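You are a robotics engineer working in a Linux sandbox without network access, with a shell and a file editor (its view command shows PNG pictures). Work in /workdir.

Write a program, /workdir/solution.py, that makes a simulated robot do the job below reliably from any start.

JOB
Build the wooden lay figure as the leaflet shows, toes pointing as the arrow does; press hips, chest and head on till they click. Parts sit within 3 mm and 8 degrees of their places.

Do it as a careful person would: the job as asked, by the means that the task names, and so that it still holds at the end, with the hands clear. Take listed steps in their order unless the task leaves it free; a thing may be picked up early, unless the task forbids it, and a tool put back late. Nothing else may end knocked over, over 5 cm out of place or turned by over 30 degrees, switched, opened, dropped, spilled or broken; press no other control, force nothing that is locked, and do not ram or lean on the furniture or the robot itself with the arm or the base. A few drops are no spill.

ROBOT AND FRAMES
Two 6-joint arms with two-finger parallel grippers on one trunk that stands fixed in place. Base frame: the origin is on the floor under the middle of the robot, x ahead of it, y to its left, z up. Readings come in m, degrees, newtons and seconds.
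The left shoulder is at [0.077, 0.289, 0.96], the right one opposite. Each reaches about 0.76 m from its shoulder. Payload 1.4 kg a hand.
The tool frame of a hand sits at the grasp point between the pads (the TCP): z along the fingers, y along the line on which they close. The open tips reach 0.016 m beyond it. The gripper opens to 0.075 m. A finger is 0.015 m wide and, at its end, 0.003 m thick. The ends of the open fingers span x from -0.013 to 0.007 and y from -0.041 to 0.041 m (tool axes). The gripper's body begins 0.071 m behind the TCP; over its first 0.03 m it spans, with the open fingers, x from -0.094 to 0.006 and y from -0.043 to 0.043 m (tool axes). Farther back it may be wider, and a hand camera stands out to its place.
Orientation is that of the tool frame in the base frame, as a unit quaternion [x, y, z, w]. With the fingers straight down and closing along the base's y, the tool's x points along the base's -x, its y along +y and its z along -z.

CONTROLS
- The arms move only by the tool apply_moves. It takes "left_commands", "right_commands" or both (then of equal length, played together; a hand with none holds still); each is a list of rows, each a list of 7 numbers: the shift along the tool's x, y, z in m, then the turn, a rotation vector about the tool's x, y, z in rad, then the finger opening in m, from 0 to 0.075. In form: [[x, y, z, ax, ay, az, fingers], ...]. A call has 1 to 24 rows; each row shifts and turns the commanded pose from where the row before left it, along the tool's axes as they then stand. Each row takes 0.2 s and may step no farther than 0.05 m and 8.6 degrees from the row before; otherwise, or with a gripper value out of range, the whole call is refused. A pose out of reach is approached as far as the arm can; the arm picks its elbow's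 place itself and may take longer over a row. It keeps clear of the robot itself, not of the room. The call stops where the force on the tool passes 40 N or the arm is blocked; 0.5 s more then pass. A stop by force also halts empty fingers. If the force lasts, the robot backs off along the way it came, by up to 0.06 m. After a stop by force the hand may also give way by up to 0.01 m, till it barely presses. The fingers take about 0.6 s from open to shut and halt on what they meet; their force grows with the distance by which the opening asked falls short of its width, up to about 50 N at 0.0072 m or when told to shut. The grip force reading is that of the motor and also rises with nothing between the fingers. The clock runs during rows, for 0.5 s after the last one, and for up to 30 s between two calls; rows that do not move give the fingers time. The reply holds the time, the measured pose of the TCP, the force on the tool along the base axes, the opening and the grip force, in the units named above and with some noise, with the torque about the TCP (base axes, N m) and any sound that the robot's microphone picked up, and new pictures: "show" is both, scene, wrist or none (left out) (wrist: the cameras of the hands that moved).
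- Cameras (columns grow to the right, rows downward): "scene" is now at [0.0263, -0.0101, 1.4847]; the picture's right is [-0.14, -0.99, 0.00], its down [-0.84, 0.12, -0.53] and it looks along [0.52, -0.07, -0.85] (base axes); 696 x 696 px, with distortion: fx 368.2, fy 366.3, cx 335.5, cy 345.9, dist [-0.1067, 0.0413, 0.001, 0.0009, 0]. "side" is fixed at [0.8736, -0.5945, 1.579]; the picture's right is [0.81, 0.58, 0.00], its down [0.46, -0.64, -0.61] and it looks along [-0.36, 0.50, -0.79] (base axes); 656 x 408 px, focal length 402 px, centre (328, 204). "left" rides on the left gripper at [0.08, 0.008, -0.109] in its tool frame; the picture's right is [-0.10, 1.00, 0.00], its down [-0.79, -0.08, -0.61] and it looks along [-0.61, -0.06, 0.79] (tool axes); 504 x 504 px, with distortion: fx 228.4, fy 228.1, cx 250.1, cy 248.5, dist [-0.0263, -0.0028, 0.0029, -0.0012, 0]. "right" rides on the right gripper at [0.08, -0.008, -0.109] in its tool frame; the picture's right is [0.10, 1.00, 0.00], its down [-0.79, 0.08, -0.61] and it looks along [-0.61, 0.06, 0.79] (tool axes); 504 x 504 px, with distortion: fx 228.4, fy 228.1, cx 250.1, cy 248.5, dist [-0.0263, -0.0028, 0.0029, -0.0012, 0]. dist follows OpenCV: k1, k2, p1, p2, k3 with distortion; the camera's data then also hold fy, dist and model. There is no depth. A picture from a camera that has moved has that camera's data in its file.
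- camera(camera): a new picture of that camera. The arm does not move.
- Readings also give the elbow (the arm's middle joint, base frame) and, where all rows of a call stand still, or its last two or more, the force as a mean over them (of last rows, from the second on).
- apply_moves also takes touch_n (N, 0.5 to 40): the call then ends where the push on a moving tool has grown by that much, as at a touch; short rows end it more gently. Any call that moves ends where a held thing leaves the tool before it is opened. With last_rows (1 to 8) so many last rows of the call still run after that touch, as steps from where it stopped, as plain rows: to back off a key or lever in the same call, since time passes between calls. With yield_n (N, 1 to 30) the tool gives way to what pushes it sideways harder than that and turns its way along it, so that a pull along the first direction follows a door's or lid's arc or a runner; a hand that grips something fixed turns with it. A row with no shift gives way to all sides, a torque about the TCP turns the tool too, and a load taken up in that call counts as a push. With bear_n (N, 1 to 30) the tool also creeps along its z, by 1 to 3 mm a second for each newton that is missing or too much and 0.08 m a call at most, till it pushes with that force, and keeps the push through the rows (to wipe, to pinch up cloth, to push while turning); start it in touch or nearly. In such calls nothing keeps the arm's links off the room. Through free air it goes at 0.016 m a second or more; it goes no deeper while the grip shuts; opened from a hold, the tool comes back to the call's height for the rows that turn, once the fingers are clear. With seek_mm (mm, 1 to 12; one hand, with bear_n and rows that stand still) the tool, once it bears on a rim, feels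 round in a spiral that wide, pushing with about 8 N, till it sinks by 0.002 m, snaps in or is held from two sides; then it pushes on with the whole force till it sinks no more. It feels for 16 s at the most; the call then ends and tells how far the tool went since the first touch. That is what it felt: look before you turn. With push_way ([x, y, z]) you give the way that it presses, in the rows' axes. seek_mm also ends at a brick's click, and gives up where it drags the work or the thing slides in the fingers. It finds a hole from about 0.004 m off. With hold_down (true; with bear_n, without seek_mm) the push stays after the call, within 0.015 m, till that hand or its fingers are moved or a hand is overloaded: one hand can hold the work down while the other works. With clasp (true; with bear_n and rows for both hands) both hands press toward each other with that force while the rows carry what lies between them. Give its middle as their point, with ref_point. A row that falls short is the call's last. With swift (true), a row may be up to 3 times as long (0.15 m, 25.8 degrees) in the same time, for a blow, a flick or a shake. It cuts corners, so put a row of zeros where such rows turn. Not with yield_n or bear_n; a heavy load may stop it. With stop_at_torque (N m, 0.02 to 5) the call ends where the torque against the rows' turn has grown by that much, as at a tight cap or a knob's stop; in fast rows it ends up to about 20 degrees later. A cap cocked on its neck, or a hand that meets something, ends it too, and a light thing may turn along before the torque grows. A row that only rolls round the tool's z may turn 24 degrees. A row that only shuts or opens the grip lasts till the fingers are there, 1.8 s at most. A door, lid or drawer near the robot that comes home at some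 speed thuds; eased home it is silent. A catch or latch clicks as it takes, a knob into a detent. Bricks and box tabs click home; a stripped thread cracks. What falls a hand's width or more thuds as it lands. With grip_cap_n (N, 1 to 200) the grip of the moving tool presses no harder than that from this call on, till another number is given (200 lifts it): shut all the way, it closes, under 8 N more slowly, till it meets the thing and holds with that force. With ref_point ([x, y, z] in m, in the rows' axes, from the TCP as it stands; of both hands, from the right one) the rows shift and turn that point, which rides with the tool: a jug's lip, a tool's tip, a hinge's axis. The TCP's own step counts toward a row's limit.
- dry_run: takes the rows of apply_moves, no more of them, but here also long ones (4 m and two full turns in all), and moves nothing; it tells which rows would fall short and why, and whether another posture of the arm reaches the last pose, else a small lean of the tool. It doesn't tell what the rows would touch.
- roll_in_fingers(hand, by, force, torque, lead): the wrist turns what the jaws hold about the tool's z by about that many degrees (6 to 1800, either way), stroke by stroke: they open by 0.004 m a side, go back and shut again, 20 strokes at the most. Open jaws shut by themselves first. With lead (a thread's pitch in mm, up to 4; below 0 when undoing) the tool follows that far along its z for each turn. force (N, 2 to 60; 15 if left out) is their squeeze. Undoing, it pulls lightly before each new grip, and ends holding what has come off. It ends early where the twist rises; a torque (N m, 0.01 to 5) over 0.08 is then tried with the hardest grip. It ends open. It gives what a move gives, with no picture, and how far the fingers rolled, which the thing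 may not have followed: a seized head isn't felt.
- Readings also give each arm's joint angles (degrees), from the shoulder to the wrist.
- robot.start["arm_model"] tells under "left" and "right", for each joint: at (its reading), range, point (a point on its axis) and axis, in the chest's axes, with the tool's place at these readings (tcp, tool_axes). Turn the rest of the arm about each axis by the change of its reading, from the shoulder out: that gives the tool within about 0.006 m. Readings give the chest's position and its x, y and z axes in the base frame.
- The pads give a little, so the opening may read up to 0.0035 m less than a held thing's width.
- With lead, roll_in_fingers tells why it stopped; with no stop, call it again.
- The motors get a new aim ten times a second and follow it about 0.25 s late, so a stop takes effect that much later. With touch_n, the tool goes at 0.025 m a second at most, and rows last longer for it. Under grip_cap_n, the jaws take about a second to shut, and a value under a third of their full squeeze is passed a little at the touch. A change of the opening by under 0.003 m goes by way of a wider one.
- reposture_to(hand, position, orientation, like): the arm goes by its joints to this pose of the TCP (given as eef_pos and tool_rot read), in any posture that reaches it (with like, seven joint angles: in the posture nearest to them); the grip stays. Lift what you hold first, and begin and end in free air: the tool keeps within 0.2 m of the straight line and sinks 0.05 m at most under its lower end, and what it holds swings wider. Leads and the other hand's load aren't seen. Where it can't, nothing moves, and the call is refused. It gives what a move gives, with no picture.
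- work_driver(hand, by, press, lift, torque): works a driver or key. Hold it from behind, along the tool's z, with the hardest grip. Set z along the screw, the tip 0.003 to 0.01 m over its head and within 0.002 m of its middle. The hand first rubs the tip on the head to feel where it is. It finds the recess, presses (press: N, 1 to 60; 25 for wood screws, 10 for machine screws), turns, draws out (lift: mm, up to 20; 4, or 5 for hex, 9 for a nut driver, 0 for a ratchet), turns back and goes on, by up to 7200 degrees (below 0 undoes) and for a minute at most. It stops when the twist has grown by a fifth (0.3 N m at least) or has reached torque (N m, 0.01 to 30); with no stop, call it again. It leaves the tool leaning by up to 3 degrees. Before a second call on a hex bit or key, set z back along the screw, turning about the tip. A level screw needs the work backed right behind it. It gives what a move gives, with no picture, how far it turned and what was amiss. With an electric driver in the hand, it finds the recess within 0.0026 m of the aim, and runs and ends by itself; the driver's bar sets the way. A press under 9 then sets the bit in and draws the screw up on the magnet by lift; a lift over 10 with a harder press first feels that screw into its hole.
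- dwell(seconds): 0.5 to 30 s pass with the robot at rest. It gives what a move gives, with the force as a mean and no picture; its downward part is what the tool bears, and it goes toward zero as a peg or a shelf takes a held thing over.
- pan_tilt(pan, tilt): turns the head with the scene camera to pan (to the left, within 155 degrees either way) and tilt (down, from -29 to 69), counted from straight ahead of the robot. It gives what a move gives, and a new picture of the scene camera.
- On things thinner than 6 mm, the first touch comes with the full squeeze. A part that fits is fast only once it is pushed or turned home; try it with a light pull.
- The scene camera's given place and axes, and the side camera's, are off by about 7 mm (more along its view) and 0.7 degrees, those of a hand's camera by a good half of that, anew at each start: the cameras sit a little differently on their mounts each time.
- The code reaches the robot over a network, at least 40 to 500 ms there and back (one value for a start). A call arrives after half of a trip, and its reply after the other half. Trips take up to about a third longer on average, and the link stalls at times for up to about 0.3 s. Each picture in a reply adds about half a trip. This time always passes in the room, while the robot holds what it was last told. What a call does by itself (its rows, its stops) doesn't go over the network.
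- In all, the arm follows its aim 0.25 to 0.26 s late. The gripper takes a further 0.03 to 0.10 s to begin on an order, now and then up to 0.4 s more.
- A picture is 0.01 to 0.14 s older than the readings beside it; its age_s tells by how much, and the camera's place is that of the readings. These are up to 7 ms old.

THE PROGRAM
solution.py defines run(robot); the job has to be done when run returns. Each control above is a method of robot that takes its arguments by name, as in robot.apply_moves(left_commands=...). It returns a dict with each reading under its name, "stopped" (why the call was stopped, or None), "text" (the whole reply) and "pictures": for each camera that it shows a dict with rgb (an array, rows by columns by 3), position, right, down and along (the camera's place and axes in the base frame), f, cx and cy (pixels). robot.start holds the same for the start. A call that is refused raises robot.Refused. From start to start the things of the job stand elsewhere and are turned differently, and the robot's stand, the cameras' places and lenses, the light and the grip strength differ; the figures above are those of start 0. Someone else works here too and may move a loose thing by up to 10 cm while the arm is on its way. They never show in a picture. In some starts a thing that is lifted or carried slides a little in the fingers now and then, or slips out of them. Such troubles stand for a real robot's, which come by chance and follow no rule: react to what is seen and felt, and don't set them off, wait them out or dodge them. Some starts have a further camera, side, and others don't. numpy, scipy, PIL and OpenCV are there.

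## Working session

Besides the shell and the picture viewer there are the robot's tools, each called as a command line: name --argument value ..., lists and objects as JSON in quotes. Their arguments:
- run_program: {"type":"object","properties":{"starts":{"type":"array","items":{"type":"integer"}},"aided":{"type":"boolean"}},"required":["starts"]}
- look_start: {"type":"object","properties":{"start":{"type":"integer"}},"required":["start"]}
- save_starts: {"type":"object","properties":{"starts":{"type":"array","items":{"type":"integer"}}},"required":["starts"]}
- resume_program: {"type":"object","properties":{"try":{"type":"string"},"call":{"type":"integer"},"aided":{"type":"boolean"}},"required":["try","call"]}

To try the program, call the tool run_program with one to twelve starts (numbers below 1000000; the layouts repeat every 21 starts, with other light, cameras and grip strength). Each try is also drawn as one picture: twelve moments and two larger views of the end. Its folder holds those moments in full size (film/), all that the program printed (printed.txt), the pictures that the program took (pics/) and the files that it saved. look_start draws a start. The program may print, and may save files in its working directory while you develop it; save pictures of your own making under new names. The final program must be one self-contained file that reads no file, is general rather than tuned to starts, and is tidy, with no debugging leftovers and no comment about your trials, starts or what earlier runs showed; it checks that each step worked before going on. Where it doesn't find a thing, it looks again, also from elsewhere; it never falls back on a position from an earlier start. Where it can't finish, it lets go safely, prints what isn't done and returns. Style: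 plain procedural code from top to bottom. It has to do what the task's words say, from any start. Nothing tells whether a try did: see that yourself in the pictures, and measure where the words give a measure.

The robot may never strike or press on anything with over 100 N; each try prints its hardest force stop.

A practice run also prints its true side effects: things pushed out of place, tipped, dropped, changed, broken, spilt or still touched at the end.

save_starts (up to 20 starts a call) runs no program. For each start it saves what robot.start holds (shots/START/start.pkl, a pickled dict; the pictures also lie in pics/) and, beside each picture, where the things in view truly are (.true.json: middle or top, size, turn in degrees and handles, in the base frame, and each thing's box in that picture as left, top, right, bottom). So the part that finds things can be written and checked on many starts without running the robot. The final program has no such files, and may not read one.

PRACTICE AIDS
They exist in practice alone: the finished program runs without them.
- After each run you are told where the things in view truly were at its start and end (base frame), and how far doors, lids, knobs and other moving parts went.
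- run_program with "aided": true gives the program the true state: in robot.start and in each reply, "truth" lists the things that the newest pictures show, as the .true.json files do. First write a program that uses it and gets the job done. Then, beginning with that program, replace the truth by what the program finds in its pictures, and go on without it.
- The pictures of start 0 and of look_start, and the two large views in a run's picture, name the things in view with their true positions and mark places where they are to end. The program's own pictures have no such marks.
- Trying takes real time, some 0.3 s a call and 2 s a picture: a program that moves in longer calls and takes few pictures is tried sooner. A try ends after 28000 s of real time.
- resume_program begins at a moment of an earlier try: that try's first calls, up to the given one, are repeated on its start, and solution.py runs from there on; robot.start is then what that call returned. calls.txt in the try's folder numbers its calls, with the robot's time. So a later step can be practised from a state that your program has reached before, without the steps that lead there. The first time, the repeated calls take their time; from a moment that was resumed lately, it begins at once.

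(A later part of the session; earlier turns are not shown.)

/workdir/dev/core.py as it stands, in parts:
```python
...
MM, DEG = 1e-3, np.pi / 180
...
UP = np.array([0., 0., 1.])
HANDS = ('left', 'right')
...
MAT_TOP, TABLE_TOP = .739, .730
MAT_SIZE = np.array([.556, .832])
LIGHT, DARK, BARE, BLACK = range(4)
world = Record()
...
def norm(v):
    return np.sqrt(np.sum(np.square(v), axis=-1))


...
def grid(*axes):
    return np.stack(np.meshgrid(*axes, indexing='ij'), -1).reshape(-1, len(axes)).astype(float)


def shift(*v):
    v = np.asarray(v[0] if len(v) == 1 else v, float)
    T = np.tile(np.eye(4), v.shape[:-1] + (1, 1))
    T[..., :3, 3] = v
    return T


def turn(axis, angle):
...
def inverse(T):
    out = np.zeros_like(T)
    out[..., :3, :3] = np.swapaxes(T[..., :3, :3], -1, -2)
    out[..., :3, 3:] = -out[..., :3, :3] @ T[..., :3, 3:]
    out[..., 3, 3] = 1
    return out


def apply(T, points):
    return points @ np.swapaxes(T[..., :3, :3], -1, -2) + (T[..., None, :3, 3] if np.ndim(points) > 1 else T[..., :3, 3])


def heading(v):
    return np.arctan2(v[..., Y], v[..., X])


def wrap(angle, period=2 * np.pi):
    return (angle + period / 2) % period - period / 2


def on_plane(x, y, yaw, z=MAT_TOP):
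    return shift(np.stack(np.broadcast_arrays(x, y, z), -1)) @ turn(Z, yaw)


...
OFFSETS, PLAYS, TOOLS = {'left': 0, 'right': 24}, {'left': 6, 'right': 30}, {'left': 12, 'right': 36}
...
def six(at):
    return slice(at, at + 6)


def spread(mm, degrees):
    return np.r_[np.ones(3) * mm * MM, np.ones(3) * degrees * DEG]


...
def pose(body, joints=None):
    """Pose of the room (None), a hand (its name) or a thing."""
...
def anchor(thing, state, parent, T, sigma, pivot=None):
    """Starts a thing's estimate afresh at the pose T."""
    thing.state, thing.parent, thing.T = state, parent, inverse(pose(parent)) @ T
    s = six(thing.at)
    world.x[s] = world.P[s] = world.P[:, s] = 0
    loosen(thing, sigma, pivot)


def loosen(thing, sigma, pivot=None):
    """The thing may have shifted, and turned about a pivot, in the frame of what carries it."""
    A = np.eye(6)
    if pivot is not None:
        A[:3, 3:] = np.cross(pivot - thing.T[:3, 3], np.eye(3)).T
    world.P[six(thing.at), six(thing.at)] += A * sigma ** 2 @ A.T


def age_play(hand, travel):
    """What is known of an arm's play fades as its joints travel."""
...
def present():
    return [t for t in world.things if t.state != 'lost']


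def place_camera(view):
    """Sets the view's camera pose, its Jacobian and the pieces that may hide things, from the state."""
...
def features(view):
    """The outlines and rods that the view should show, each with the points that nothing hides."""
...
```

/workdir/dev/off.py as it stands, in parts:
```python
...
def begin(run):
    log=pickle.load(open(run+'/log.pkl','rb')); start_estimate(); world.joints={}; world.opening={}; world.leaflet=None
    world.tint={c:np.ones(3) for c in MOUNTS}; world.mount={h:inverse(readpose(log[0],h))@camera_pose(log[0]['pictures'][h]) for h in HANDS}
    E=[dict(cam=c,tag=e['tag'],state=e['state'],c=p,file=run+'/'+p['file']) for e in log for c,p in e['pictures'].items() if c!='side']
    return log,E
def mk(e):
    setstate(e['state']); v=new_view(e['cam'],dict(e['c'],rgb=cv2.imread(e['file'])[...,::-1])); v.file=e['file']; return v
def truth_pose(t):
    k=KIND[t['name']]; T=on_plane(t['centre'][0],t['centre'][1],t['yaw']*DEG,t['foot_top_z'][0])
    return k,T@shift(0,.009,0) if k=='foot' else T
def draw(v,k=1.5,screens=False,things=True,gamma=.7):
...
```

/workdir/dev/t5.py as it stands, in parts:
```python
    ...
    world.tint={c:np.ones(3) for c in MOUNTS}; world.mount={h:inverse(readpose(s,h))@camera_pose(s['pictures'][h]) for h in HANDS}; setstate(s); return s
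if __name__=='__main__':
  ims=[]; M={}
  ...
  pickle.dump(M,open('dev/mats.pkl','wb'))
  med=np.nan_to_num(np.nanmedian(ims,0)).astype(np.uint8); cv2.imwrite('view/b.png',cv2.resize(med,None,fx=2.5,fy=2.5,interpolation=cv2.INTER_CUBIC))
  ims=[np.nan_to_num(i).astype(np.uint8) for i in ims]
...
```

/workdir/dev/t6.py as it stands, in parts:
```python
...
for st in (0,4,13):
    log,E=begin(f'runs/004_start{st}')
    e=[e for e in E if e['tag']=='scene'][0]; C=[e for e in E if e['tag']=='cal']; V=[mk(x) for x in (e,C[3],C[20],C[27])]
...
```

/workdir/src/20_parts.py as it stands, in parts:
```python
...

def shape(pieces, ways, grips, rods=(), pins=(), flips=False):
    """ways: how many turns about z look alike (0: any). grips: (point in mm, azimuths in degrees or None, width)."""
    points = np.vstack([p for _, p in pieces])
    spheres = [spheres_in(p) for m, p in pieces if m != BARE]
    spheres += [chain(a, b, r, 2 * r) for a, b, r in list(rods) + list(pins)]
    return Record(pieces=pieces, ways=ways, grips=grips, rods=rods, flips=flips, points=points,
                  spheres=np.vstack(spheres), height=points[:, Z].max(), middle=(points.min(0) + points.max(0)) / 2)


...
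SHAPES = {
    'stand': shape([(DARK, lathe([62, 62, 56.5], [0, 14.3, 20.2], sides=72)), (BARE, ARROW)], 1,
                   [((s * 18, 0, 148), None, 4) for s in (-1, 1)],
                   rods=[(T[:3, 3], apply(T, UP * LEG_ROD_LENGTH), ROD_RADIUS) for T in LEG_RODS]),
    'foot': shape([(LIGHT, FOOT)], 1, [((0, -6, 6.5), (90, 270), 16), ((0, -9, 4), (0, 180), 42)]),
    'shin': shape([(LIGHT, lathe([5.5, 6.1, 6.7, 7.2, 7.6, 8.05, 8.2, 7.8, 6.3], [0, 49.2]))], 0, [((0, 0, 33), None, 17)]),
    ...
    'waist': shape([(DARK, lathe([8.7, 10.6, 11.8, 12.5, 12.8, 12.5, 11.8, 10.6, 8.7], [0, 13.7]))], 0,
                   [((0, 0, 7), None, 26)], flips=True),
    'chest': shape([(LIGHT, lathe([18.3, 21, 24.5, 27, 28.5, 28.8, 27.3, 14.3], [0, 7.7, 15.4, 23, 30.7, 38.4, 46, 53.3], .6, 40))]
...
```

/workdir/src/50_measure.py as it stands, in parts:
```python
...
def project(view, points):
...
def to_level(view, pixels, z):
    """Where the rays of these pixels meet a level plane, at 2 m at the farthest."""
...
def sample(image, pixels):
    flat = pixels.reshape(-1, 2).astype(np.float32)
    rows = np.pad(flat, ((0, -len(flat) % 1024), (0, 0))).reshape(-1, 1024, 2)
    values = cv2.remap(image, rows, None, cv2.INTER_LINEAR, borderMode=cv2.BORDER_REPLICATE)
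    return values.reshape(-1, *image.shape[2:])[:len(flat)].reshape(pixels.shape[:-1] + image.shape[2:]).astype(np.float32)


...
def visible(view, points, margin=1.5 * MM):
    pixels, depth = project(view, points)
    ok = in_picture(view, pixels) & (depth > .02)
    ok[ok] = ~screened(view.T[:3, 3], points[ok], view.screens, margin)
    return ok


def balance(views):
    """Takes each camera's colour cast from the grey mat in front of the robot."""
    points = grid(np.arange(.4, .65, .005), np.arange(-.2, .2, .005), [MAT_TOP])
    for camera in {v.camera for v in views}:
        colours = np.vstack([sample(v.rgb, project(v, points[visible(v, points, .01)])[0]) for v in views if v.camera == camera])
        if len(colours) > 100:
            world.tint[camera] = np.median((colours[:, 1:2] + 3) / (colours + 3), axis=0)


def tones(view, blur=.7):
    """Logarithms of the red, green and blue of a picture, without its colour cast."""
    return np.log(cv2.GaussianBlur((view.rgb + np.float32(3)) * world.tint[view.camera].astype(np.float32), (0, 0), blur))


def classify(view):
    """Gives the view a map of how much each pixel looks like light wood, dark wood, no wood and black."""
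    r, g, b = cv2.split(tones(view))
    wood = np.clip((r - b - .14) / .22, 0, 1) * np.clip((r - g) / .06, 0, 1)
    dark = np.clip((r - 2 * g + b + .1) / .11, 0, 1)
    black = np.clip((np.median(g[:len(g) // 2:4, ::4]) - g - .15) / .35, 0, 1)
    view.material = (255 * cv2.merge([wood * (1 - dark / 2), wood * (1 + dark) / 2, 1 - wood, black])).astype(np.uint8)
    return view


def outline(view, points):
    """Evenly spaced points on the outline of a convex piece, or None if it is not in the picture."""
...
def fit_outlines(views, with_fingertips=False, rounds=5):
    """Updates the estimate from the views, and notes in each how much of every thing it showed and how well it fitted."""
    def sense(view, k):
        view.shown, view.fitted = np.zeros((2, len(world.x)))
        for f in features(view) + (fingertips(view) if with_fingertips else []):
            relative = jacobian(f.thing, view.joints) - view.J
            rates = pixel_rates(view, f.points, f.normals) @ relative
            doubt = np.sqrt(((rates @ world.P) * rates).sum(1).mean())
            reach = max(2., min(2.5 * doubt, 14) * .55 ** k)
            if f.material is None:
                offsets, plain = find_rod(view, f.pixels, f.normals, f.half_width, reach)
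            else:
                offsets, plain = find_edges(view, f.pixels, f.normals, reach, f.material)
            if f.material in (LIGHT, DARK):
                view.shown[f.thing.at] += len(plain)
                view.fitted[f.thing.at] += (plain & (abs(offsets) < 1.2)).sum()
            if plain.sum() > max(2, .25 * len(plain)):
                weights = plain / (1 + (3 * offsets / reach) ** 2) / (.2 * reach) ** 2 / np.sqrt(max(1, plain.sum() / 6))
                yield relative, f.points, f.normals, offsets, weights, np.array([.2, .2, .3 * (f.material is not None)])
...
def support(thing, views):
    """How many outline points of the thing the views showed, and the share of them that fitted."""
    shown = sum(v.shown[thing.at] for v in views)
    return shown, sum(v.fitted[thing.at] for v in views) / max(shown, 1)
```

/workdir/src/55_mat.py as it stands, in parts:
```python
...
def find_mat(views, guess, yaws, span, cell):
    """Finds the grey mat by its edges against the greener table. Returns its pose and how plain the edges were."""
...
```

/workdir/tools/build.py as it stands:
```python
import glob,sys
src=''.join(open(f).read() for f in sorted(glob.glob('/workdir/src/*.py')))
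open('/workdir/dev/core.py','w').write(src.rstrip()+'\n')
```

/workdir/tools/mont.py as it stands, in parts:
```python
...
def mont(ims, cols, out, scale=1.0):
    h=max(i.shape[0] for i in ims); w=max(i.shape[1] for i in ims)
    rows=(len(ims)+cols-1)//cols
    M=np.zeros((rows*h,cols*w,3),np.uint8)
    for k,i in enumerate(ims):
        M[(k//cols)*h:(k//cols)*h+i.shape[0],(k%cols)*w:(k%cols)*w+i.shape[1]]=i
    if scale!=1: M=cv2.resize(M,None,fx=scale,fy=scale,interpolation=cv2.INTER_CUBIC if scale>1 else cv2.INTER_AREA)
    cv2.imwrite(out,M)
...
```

View /workdir/view/a.png

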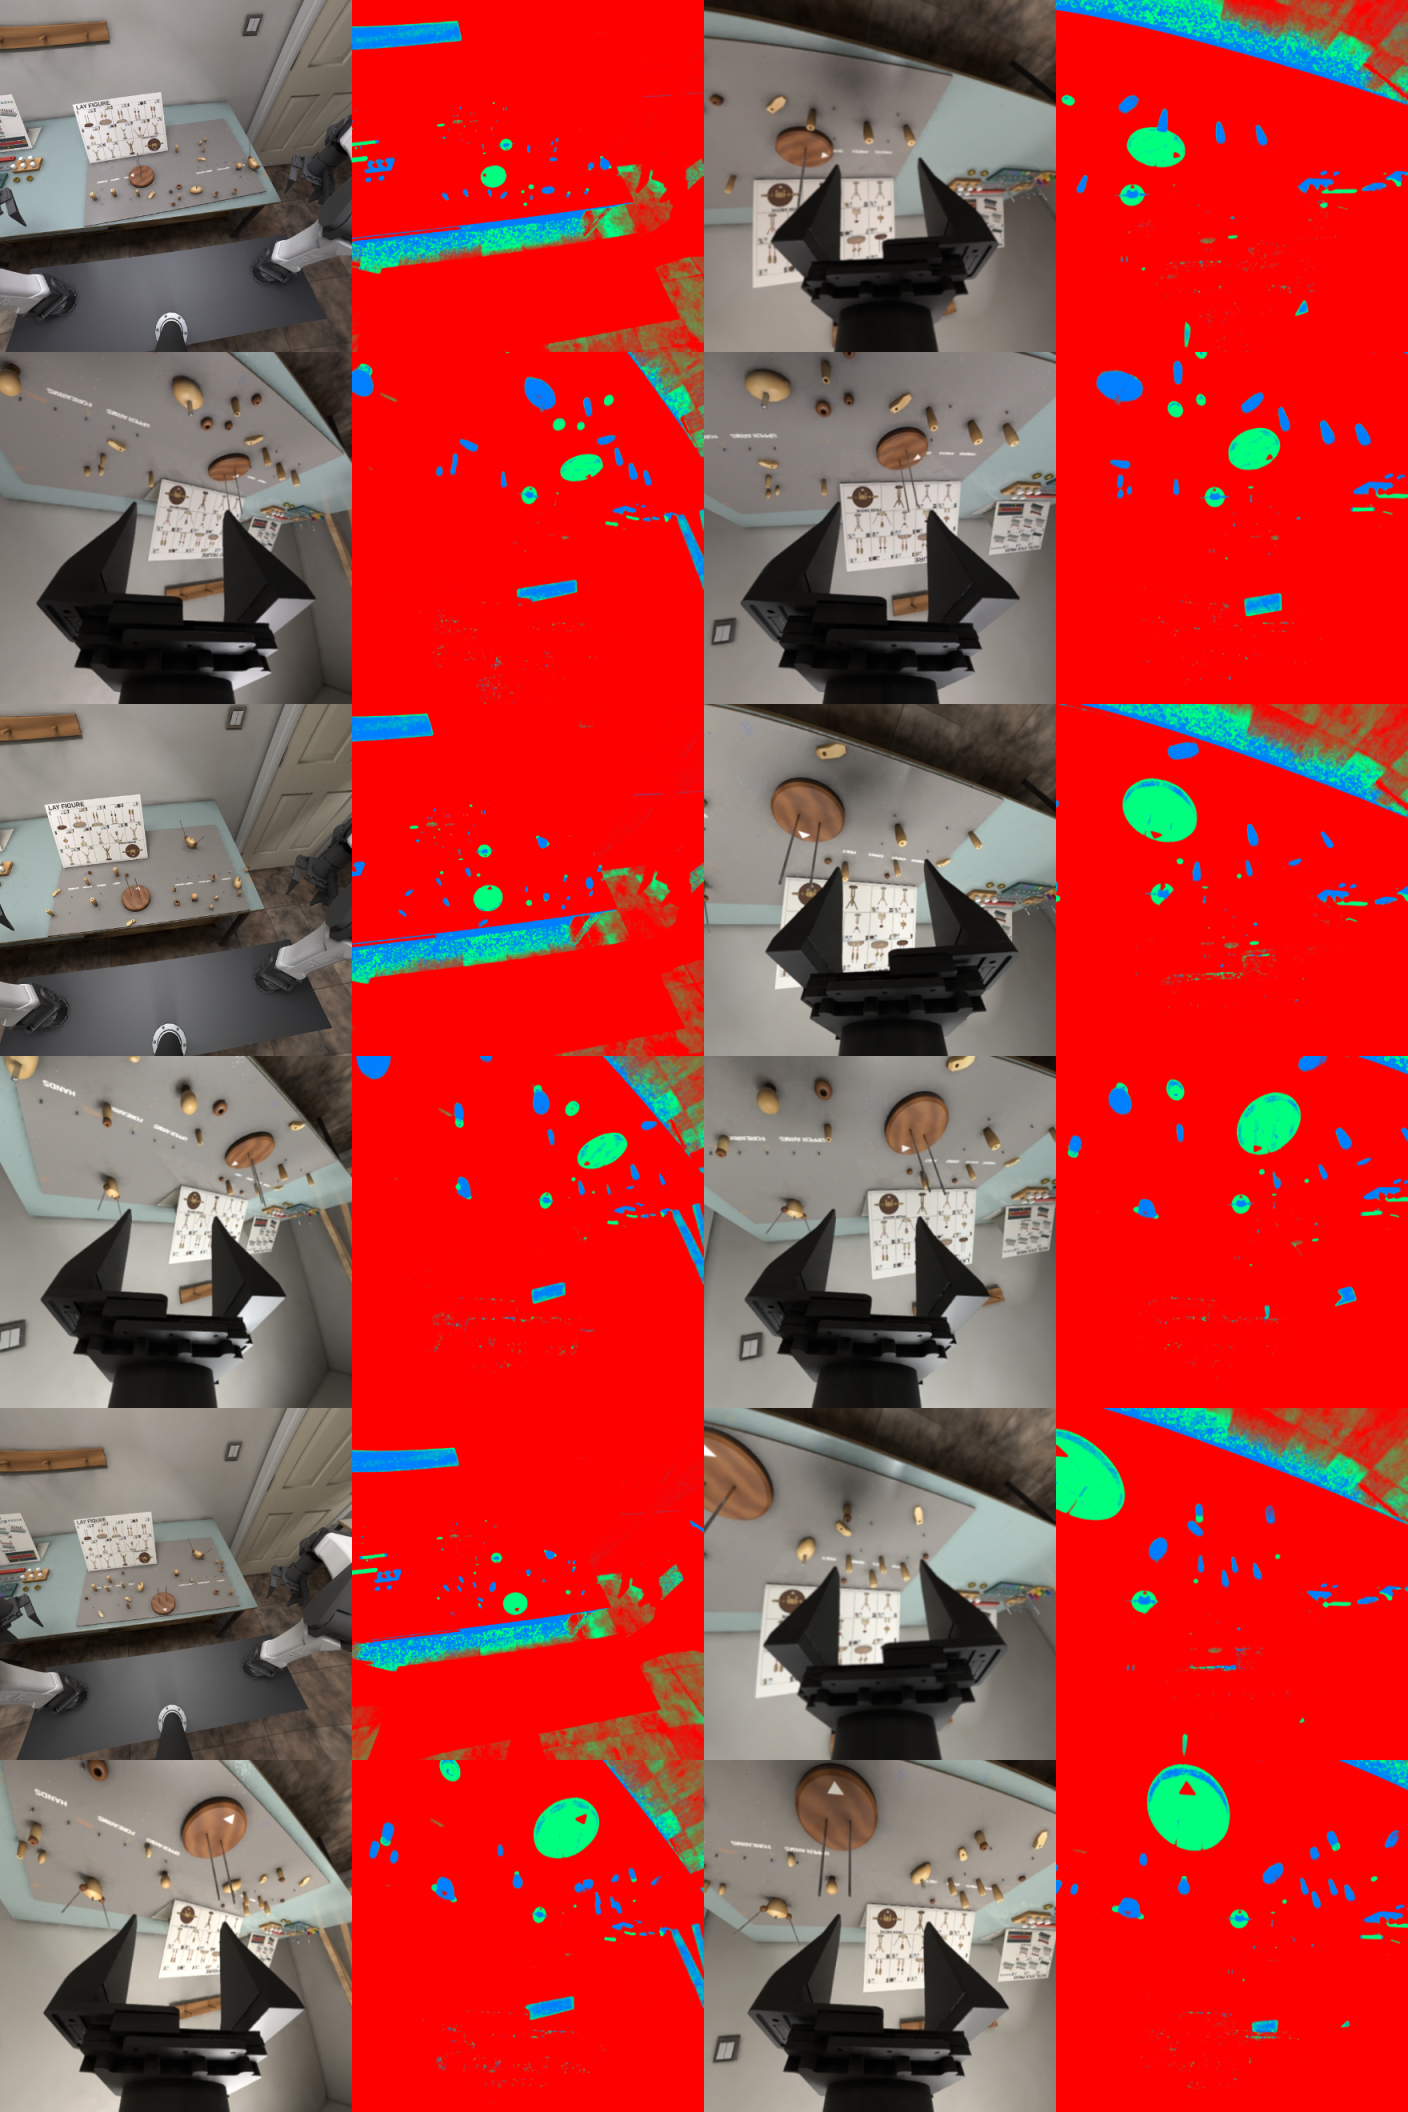

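```bash
cd /workdir; python - <<'E'
s=open('src/20_parts.py').read()
s=s.replace('''def shape(pieces, ways, grips, rods=(), pins=(), flips=False):
    """ways: how many turns about z look alike (0: any). grips: (point in mm, azimuths in degrees or None, width)."""''','''def shape(pieces, ways, grips, leans=((X, 90),), rods=(), pins=(), flips=False):
    """ways: how many turns about z look alike (0: any). grips: (point in mm, azimuths in degrees or None, width).
    leans: the ways it can lie other than upright (axis, degrees). flips: whether it is the same upside down."""''')
s=s.replace("    return Record(pieces=pieces, ways=ways, grips=grips, rods=rods,","    return Record(pieces=pieces, ways=ways, grips=grips, leans=leans, rods=rods,")
s=s.replace("[((s * 18, 0, 148), None, 4) for s in (-1, 1)],\n","[((s * 18, 0, 148), None, 4) for s in (-1, 1)], (),\n")
s=s.replace("((0, -9, 4), (0, 180), 42)]),","((0, -9, 4), (0, 180), 42)],\n                  ((Y, 90), (Y, -90), (Y, 180))),")
s=s.replace("[((0, 0, 7), None, 26)], flips=True)","[((0, 0, 7), None, 26)], ((X, 45), (X, 90)), flips=True)")
open('src/20_parts.py','w').write(s)
s=open('src/50_measure.py').read()
s=s.replace("reach = max(2., min(2.5 * doubt, 14) * .55 ** k)","reach = max(2., min(2.5 * doubt, max(14, .4 * np.ptp(f.pixels, axis=0).max())) * .6 ** k)")
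a=s.index('def balance'); b=s.index('def tones')
s=s[:a]+'''def mat_colours(view):
    points = apply(world.mat, grid(np.arange(-.24, .05, .008), np.arange(-.38, .38, .008), [0]))
    return sample(view.rgb, project(view, points[visible(view, points, .01)])[0]) + 3


def balance(views):
    """Takes each camera's colour cast from the grey mat."""
    for camera in {v.camera for v in views}:
        colours = np.vstack([mat_colours(v) for v in views if v.camera == camera])
        if len(colours) > 100:
            world.tint[camera] = np.median(colours[:, 1:2] / colours, axis=0)


'''+s[b:]
s=s.replace("""    black = np.clip((np.median(g[:len(g) // 2:4, ::4]) - g - .15) / .35, 0, 1)
""","""    grey = np.median(np.r_[np.log(mat_colours(view)[:, 1]), g[::50, ::50].ravel()])
    black = np.clip((np.float32(grey) - g - .15) / .35, 0, 1)
""")
s=s.replace("rows = np.pad(flat, ((0, -len(flat) % 1024), (0, 0)))","rows = np.pad(flat, ((0, 1024 - len(flat) % 1024), (0, 0)))")
open('src/50_measure.py','w').write(s)
E
cat >> src/55_mat.py <<'E'


def on_mat(points, margin=0.):
    return (abs(apply(inverse(world.mat), points)[..., :2]) < MAT_SIZE / 2 + margin).all(-1)


def level(points):
    return np.where(on_mat(points), MAT_TOP, TABLE_TOP)
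E
cat > src/57_recognise.py <<'E'


# ---------------------------------------------------------------------------------------------------- finding parts

SCAN_LINES, AROUND = 10, turn(Z, (np.arange(20) + .5) * np.pi / 10)[:, :2, X]
NEARBY = grid(np.arange(-3, 4) * 2.5 * MM, np.arange(-3, 4) * 2.5 * MM, [0])


def laid_down(shape, T):
    """These orientations, with the shape resting on z = 0 and its middle over the origin."""
    offset = -apply(T, shape.middle)
    offset[..., Z] = -apply(T, shape.points)[..., Z].min(-1)
    return shift(offset) @ T


def resting_poses(shape):
    yaws = turn(Z, np.arange(24) * 15 * DEG)
    upright = yaws[:24 // shape.ways if shape.ways else 1]
    return laid_down(shape, np.concatenate([upright] + [yaws @ turn(axis, angle * DEG) for axis, angle in shape.leans]))


def evidence(view):
    """For each pixel, from -1 to 1, how much it speaks for light and for dark wood that no known thing explains."""
    signs = view.material[..., :2] / np.float32(127.5) - 1
    size = int(view.focal[0] * .06 / max(view.T[Z, 3] - MAT_TOP, .15))
    floor = cv2.morphologyEx(np.uint8((view.material[..., BARE] < 150) | (view.material[..., BLACK] > 200)),
                             cv2.MORPH_OPEN, np.ones((size, size)))
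    floor = cv2.dilate(floor, np.ones((7, 7)))
    rows, columns = np.nonzero(floor)
    if len(rows):
        floor[rows, columns] = ~on_mat(to_level(view, np.c_[columns, rows], MAT_TOP), .003)
    for thing in present():
        for _, points in thing.shape.pieces:
            piece = outline(view, apply(pose(thing, view.joints), points))
            if piece:
                hull = np.int32(np.round(piece.hull))
                cv2.polylines(cv2.fillConvexPoly(floor, hull, 1), [hull], True, 1, 3)
    signs[floor > 0] = np.minimum(signs[floor > 0], 0)
    return signs


def carve(views, signs):
    """Places on the table where all views that can tell show wood."""
    xs, ys = np.arange(-.3, .33, .002), np.arange(-.49, .55, .002)
    points = apply(world.mat, grid(xs, ys, [.003]))
    wood, bare = np.zeros((2, len(points)), np.float32)
    for view, sign in zip(views, signs):
        value = sample(cv2.GaussianBlur(sign.max(2), (0, 0), 1), project(view, points)[0])
        shown = cv2.resize(np.uint8(visible(view, points.reshape(len(xs), len(ys), 3)[::4, ::4].reshape(-1, 3), .006))
                           .reshape(-(-len(xs) // 4), -1), (len(ys), len(xs)), interpolation=cv2.INTER_NEAREST).ravel()
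        wood += shown * (value > .15)
        bare += shown * (value < -.4)
    solid = (wood >= min(2, len(views))) & (wood > 3 * bare)
    _, _, stats, centres = cv2.connectedComponentsWithStats(np.uint8(solid).reshape(len(xs), len(ys)))
    return [apply(world.mat, np.array([xs[0] + i * .002, ys[0] + j * .002, 0]))
            for (j, i), area in zip(centres[1:], stats[1:, cv2.CC_STAT_AREA]) if area >= 6]


def cover(view, sums, place, clouds):
    """Sums the evidence inside the outline of each cloud of points set down at and near a place, in square metres."""
    pixels, depth = project(view, place + UP * .015 + np.r_[np.zeros((1, 3)), np.eye(3) * .01])
    rates = (pixels[1:] - pixels[0]) / .01
    flat = (clouds - UP * .015) @ rates
    extent = (flat.astype(np.float32) @ AROUND.T.astype(np.float32)).max(1)
    top, height = flat[..., 1].min(1), np.ptp(flat[..., 1], axis=1)
    rows = top[:, None] + height[:, None] * (np.arange(SCAN_LINES) + .5) / SCAN_LINES
    limits = (extent[:, None] - rows[..., None] * AROUND[:, 1]) / AROUND[:, 0]
    ends = np.stack([limits[..., AROUND[:, 0] < 0].max(2), limits[..., AROUND[:, 0] > 0].min(2)], -1)
    spots = np.stack([ends - .5, np.stack([rows, rows], -1)], -1)[:, None] + (pixels[0] + NEARBY @ rates)[:, None, None]
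    values = sample(sums, spots)
    return (values[..., 1, :] - values[..., 0, :]).mean(2) * (height * (depth[0] / view.focal[0]) ** 2)[:, None, None]


def best_rests(views, sums, place, kinds):
    """For each kind, the resting pose near a place that explains most wood: (area explained, its share, kind, pose)."""
    probes = place + np.array([(0, 0, .005), (0, 0, .035)]) + grid([-.008, .008], [-.008, .008], [0])[:, None]
    usable = [i for i, v in enumerate(views) if visible(v, probes.reshape(-1, 3)).all()]
    usable = sorted(usable, key=lambda i: norm(views[i].T[:3, 3] - place) / views[i].focal[0])[:6]
    found = []
    for kind in kinds if usable else ():
        shape, poses = SHAPES[kind], resting_poses(SHAPES[kind])
        signs = {LIGHT: np.array([1, 0]), DARK: np.array([0, 1]), BARE: np.array([0, -1])}
        main = signs[shape.pieces[0][0]]
        terms = [(shape.points, main)] + [(points, (signs[m] - main) / 2) for m, points in shape.pieces[1:]]
        score = sum(cover(views[i], sums[i], place, apply(poses, points[::1 + len(points) // 100])) @ sign
                    for i in usable for points, sign in terms) / len(usable)
        k, n = np.unravel_index(score.argmax(), score.shape)
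        area = np.mean([cv2.contourArea(cv2.convexHull(np.float32(pixels))) * (depth.mean() / views[i].focal[0]) ** 2 for i in usable
                        for pixels, depth in [project(views[i], apply(shift(place) @ poses[k], shape.points))]])
        found.append((score.max(), score.max() / area, kind, shift(place + NEARBY[n]) @ poses[k]))
    return found


def set_loose(thing, T, mm, degrees):
    """Anchors a thing as resting on the table, its place known to so many millimetres and degrees."""
    lying = T[Z, Z] < .99
    anchor(thing, 'loose', None, T, spread([mm, mm, .3 + lying], [.2 + 5 * lying, .2 + 5 * lying, degrees]), apply(T, thing.shape.middle))


def recognise(views, things):
    """Finds lost things in the views, the ones that explain most wood first."""
    signs = [evidence(v) for v in views]
    sums = [np.cumsum(s, axis=1) for s in signs]
    options = []
    for place in carve(views, signs):
        place[Z] = level(place)
        options += [(*option, place) for option in best_rests(views, sums, place, {t.kind for t in things})]
    taken = []
    for _, share, kind, T, place in sorted(options, key=lambda option: -option[0]):
        thing = next((t for t in things if t.kind == kind and t.state == 'lost'), None)
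        if thing and share > .3 and all(norm(place - other) > 0 for other in taken) \
                and sphere_gap(spheres_of(thing, T), present_spheres()) > -.005:
            set_loose(thing, T, 2.5, 7)
            taken.append(place)
    return len(taken)


def spheres_of(thing, T=None):
    return np.c_[apply(pose(thing) if T is None else T, thing.shape.spheres[:, :3]), thing.shape.spheres[:, 3]]


def present_spheres(ignore=()):
    return np.vstack([np.zeros((0, 4))] + [spheres_of(t) for t in present() if not any(t is i for i in ignore)])


def sphere_gap(a, b):
    return (norm(a[..., None, :3] - b[:, :3]) - a[..., 3:] - b[:, 3]).min((-1, -2), initial=1.)
E
python tools/build.py; cat > dev/t7.py <<'E'
from off import *
import sys
def report(truth):
    TT=[truth_pose(t) for t in truth]; out=[]
    for t in world.things:
        if t.state=='lost': out.append(f'{t.kind}:LOST'); continue
        T=pose(t); c=[G for k,G in TT if k==t.kind]
        if not c: out.append(f'{t.kind}:{T[:2,3]} tilt {np.degrees(np.arccos(min(1,T[2,2]))):.0f}'); continue
        G=min(c,key=lambda G:norm(G[:3,3]-T[:3,3])); out.append(f'{t.kind}:{np.round((T-G)[:3,3]*1e3,1)} t{np.degrees(np.arccos(min(1,T[2,2]))):.0f}'+(f' yaw{wrap(heading(T[:3,0])-heading(G[:3,0]),2*np.pi/t.shape.ways)/DEG:.0f}' if t.shape.ways else ''))
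    print('; '.join(out))
if __name__=='__main__':
  ims=[]; tops=[]
  for st in (0,4,13):
    log,E=begin(f'runs/004_start{st}'); t0=time.time()
    e=[e for e in E if e['tag']=='scene'][0]; C=[e for e in E if e['tag']=='cal']
    sc=mk(e); T,s=find_mat([sc],on_plane(.6,0,0),np.arange(-70,71,3)*DEG,.35,.01); world.mat=T
    V=[mk(C[i]) for i in (3,6,10,12,1,16,19,22,29,31)]
    balance([sc]+V); [classify(v) for v in [sc]+V]; print('mat',time.time()-t0)
    recognise([sc],world.things[:1]); report(log[0]['truth']); print(time.time()-t0)
    loosen(world.things[0],spread([8,8,0],0)); fit_outlines([sc])
    for v in V:
        for h in HANDS: age_play(h,np.ones(6))
        fit_outlines([v],True,8); print(round(v.fitted.sum()/max(1,v.shown.sum()),2),end=' ')
    print(time.time()-t0)
    for h in HANDS: print(h,world.x[six(OFFSETS[h])]/DEG,world.x[six(TOOLS[h])][:3]*1e3)
    for h in HANDS: age_play(h,np.ones(6)*3)
    for v in [sc]+V: place_camera(v)
    recognise([sc]+V,world.things[1:]); report(log[0]['truth']); print(time.time()-t0)
    for v in [sc]+V:
        for h in HANDS: age_play(h,np.ones(6))
        fit_outlines([v])
    report(log[0]['truth']); print([round(support(t,V)[1],2) for t in world.things],time.time()-t0)
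    ims+=[draw(v,1.2)[200:,:600] for v in (V[0],V[7],V[8])]
    for v in [sc]+V: place_camera(v)
    world.mat,s=find_mat([sc]+V,T,np.arange(-2,2.1,.33)*DEG,.03,.003); print(world.mat[:2,3],heading(world.mat[:3,0])/DEG,time.time()-t0)
    xs,ys=np.arange(.3,-.33,-.001),np.arange(.5,-.5,-.001); P=apply(world.mat,grid(xs,ys,[0.002])); st=[]
    for v in V:
        im=sample(v.rgb,project(v,P)[0]).mean(1); im[~visible(v,P,.004)]=np.nan; st.append(im.reshape(len(xs),len(ys)))
    tops.append(np.nan_to_num(np.nanmedian(st,0)).astype(np.uint8)[...,None].repeat(3,2)[180:])
  mont(ims,3,'view/a.png'); mont(tops,1,'view/b.png',1.4)
E
python dev/t7.py 2>&1 | grep -v Warn
```

```text
  tops.append(np.nan_to_num(np.nanmedian(st,0)).astype(np.uint8)[...,None].repeat(3,2)[180:])
mat 0.8620514869689941
stand:[-0.3 -8.2  0. ] t0 yaw6; hips:LOST; waist:LOST; chest:LOST; head:LOST; foot:LOST; shin:LOST; knee:LOST; thigh:LOST; upper arm:LOST; forearm:LOST; hand:LOST; foot:LOST; shin:LOST; knee:LOST; thigh:LOST; upper arm:LOST; forearm:LOST; hand:LOST
1.0301320552825928
0.93 0.09 0.99 0.99 0.97 1.0 0.13 0.19 0.0 1.0 1.7520899772644043
left [-1.68  1.22 -1.28  2.69 -0.34 -0.92] [ 0.69 -0.07 -0.37]
right [ 0.04 -1.85  0.78 -0.6   0.06 -2.21] [3.26 4.57 1.33]
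stand:[-1.3  0.1  0. ] t0 yaw3; hips:[ 0.42 -0.18] tilt 90; waist:LOST; chest:[ 0.55 -0.5 ] tilt 0; head:LOST; foot:[0.3 0.1 8.3] t90 yaw2; shin:LOST; knee:LOST; thigh:LOST; upper arm:LOST; forearm:LOST; hand:LOST; foot:LOST; shin:LOST; knee:LOST; thigh:LOST; upper arm:LOST; forearm:LOST; hand:LOST
3.2031123638153076
stand:[-3.6 -1.2  0. ] t0 yaw2; hips:[ 0.43 -0.18] tilt 95; waist:LOST; chest:[ 0.55 -0.49] tilt 0; head:LOST; foot:[-0.3  2.   6. ] t84 yaw-4; shin:LOST; knee:LOST; thigh:LOST; upper arm:LOST; forearm:LOST; hand:LOST; foot:LOST; shin:LOST; knee:LOST; thigh:LOST; upper arm:LOST; forearm:LOST; hand:LOST
[np.float64(0.81), np.float64(0.43), np.float64(0.0), np.float64(0.3), np.float64(0.0), np.float64(0.6), np.float64(0.0), np.float64(0.0), np.float64(0.0), np.float64(0.0), np.float64(0.0), np.float64(0.0), np.float64(0.0), np.float64(0.0), np.float64(0.0), np.float64(0.0), np.float64(0.0), np.float64(0.0), np.float64(0.0)] 3.741894483566284
[ 0.63 -0.08] 5.3100000000000005 7.400933027267456
mat 0.6878445148468018
stand:[7.5 2.6 0. ] t0 yaw1; hips:LOST; waist:LOST; chest:LOST; head:LOST; foot:LOST; shin:LOST; knee:LOST; thigh:LOST; upper arm:LOST; forearm:LOST; hand:LOST; foot:LOST; shin:LOST; knee:LOST; thigh:LOST; upper arm:LOST; forearm:LOST; hand:LOST
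0.853229284286499
1.0 0.97 1.0 1.0 0.99 1.0 1.0 0.92 0.0 0.0 1.5326051712036133
left [ 1.42  0.83 -0.63  2.86  0.99  0.24] [-0.29  1.04 -1.65]
right [-0.45 -0.04 -0.22  0.34 -3.42  1.98] [ 0.29  0.92 -0.49]
stand:[-4.   6.9 -0. ] t0 yaw1; hips:[ 0.47 -0.38] tilt 0; waist:[-3.4  6.5  0. ] t0; chest:[ 0.73 -0.21] tilt 0; head:[ 0.42 -0.16] tilt 0; foot:[-1.  11.   8.3] t90 yaw9; shin:[-117.3  -33.6    0. ] t0; knee:[-4.5  9.2  0. ] t0; thigh:[-4.4  8.7  0. ] t0; upper arm:[-1.9  6.9  0. ] t0; forearm:[-3.3  8.   0. ] t0; hand:[175.9 669.   -2.3] t90 yaw30; foot:LOST; shin:[-4.6  9.1  0. ] t0; knee:LOST; thigh:[128.8 -87.1  10.5] t90; upper arm:[-2.6  7.3  0. ] t0; forearm:[-1.3  6.7  0. ] t0; hand:[-2.8  6.   0. ] t0 yaw30
4.553121089935303
stand:[-3.8  6.9 -0. ] t0 yaw1; hips:[ 0.47 -0.38] tilt 0; waist:[-2.5  6.9  0.4] t0; chest:[ 0.73 -0.21] tilt 0; head:[ 0.42 -0.16] tilt 0; foot:[0.4 8.6 4.9] t83 yaw14; shin:[-117.7  -34.9    0.3] t0; knee:[-4.6  8.2 -0.1] t0; thigh:[-5.   8.1 -0.1] t0; upper arm:[0.  8.7 0.1] t0; forearm:[-2.7  7.5 -0.1] t0; hand:[177.3 669.5  -0.7] t88 yaw32; foot:LOST; shin:[-6.3  7.4 -0.1] t0; knee:LOST; thigh:[126.3 -85.6  17.3] t98; upper arm:[-1.2  8.4 -0.1] t0; forearm:[-0.2  7.7 -0. ] t0; hand:[-1.2  7.   0. ] t0 yaw6
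[np.float64(0.98), np.float64(0.98), np.float64(1.0), np.float64(1.0), np.float64(1.0), np.float64(0.67), np.float64(0.32), np.float64(1.0), np.float64(1.0), np.float64(0.96), np.float64(0.99), np.float64(0.57), np.float64(0.0), np.float64(0.98), np.float64(0.0), np.float64(0.18), np.float64(1.0), np.float64(1.0), np.float64(1.0)] 5.545267581939697
[0.6  0.03] 0.6600000000000001 8.76039719581604
mat 0.6880183219909668
stand:[-3. -5.  0.] t0 yaw-5; hips:LOST; waist:LOST; chest:LOST; head:LOST; foot:LOST; shin:LOST; knee:LOST; thigh:LOST; upper arm:LOST; forearm:LOST; hand:LOST; foot:LOST; shin:LOST; knee:LOST; thigh:LOST; upper arm:LOST; forearm:LOST; hand:LOST
0.8264966011047363
0.9 0.99 1.0 1.0 1.0 1.0 0.0 0.0 0.0 0.0 1.6389672756195068
left [ 0.37  1.05 -0.13  4.16 -0.76 -1.64] [-0.54  1.18 -2.69]
right [ 0.52  0.39  0.46  1.72 -0.03 -0.31] [0.06 0.46 0.05]
stand:[-11.2   0.6  -0. ] t0 yaw0; hips:[0.53 0.09] tilt 0; waist:[-13.2   2.    0. ] t0; chest:[ 0.71 -0.28] tilt 0; head:[0.77 0.04] tilt 90; foot:[-14.1   2.2   0. ] t0 yaw-3; shin:[  33.2 -302.1    0. ] t0; knee:LOST; thigh:LOST; upper arm:[118.1  31.4   0. ] t0; forearm:[127.5 739.2   0. ] t0; hand:[-74.9  -4.1   0. ] t0 yaw25; foot:LOST; shin:[48.6 -0.6  0. ] t0; knee:LOST; thigh:LOST; upper arm:[-11.9   0.8   0. ] t0; forearm:[107.  658.4   0. ] t0; hand:[-18.7 -28.5   0. ] t0 yaw-5
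6.101903200149536
stand:[-9.9  0.7  0.1] t0 yaw0; hips:[0.53 0.09] tilt 0; waist:[-7.7  2.5  0.4] t0; chest:[ 0.71 -0.27] tilt 0; head:[0.77 0.03] tilt 79; foot:[-11.4   1.7  -0.1] t0 yaw2; shin:[  32.  -299.8   -0.6] t0; knee:LOST; thigh:LOST; upper arm:[117.6  30.6  -0.1] t0; forearm:[127.6 739.6   0.1] t0; hand:[-73.6  -1.7   0. ] t0 yaw21; foot:LOST; shin:[47.3 -2.5  0.1] t0; knee:LOST; thigh:LOST; upper arm:[-11.7   1.2  -0.2] t0; forearm:[107.3 657.2   0.5] t0; hand:[-15.1 -27.7   0.1] t0 yaw4
[np.float64(0.7), np.float64(0.98), np.float64(0.95), np.float64(1.0), np.float64(0.29), np.float64(0.97), np.float64(0.45), np.float64(0.0), np.float64(0.0), np.float64(0.69), np.float64(0.2), np.float64(0.84), np.float64(0.0), np.float64(0.37), np.float64(0.0), np.float64(0.0), np.float64(1.0), np.float64(0.41), np.float64(0.84)] 7.43068265914917
[ 0.61 -0.  ] 0.30000000000000066 11.372162580490112
```

```bash
cd /workdir; cat > dev/t8.py <<'E'
from off import *
ims=[]
for st in (0,13):
    log,E=begin(f'runs/004_start{st}')
    e=[e for e in E if e['tag']=='scene'][0]; C=[e for e in E if e['tag']=='cal']
    sc=mk(e); world.mat,s=find_mat([sc],on_plane(.6,0,0),np.arange(-70,71,3)*DEG,.35,.01)
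    V=[mk(C[i]) for i in (3,6,10,12,1,16,19,22,29,31)]
    balance([sc]+V); [classify(v) for v in [sc]+V]
    recognise([sc],world.things[:1]); loosen(world.things[0],spread([8,8,0],0)); fit_outlines([sc])
    for v in V:
        for h in HANDS: age_play(h,np.ones(6))
        place_camera(v); F=features(v); fit_outlines([v],True,8); im=draw(v,1)
        for f in F:
            for p in f.pixels: cv2.circle(im,(503-int(p[0]),503-int(p[1])),1,(0,0,255),-1)
        ims.append(im[200:])
mont(ims,4,'view/a.png',.9)
E
python dev/t8.py
```

```text
(no output)
```

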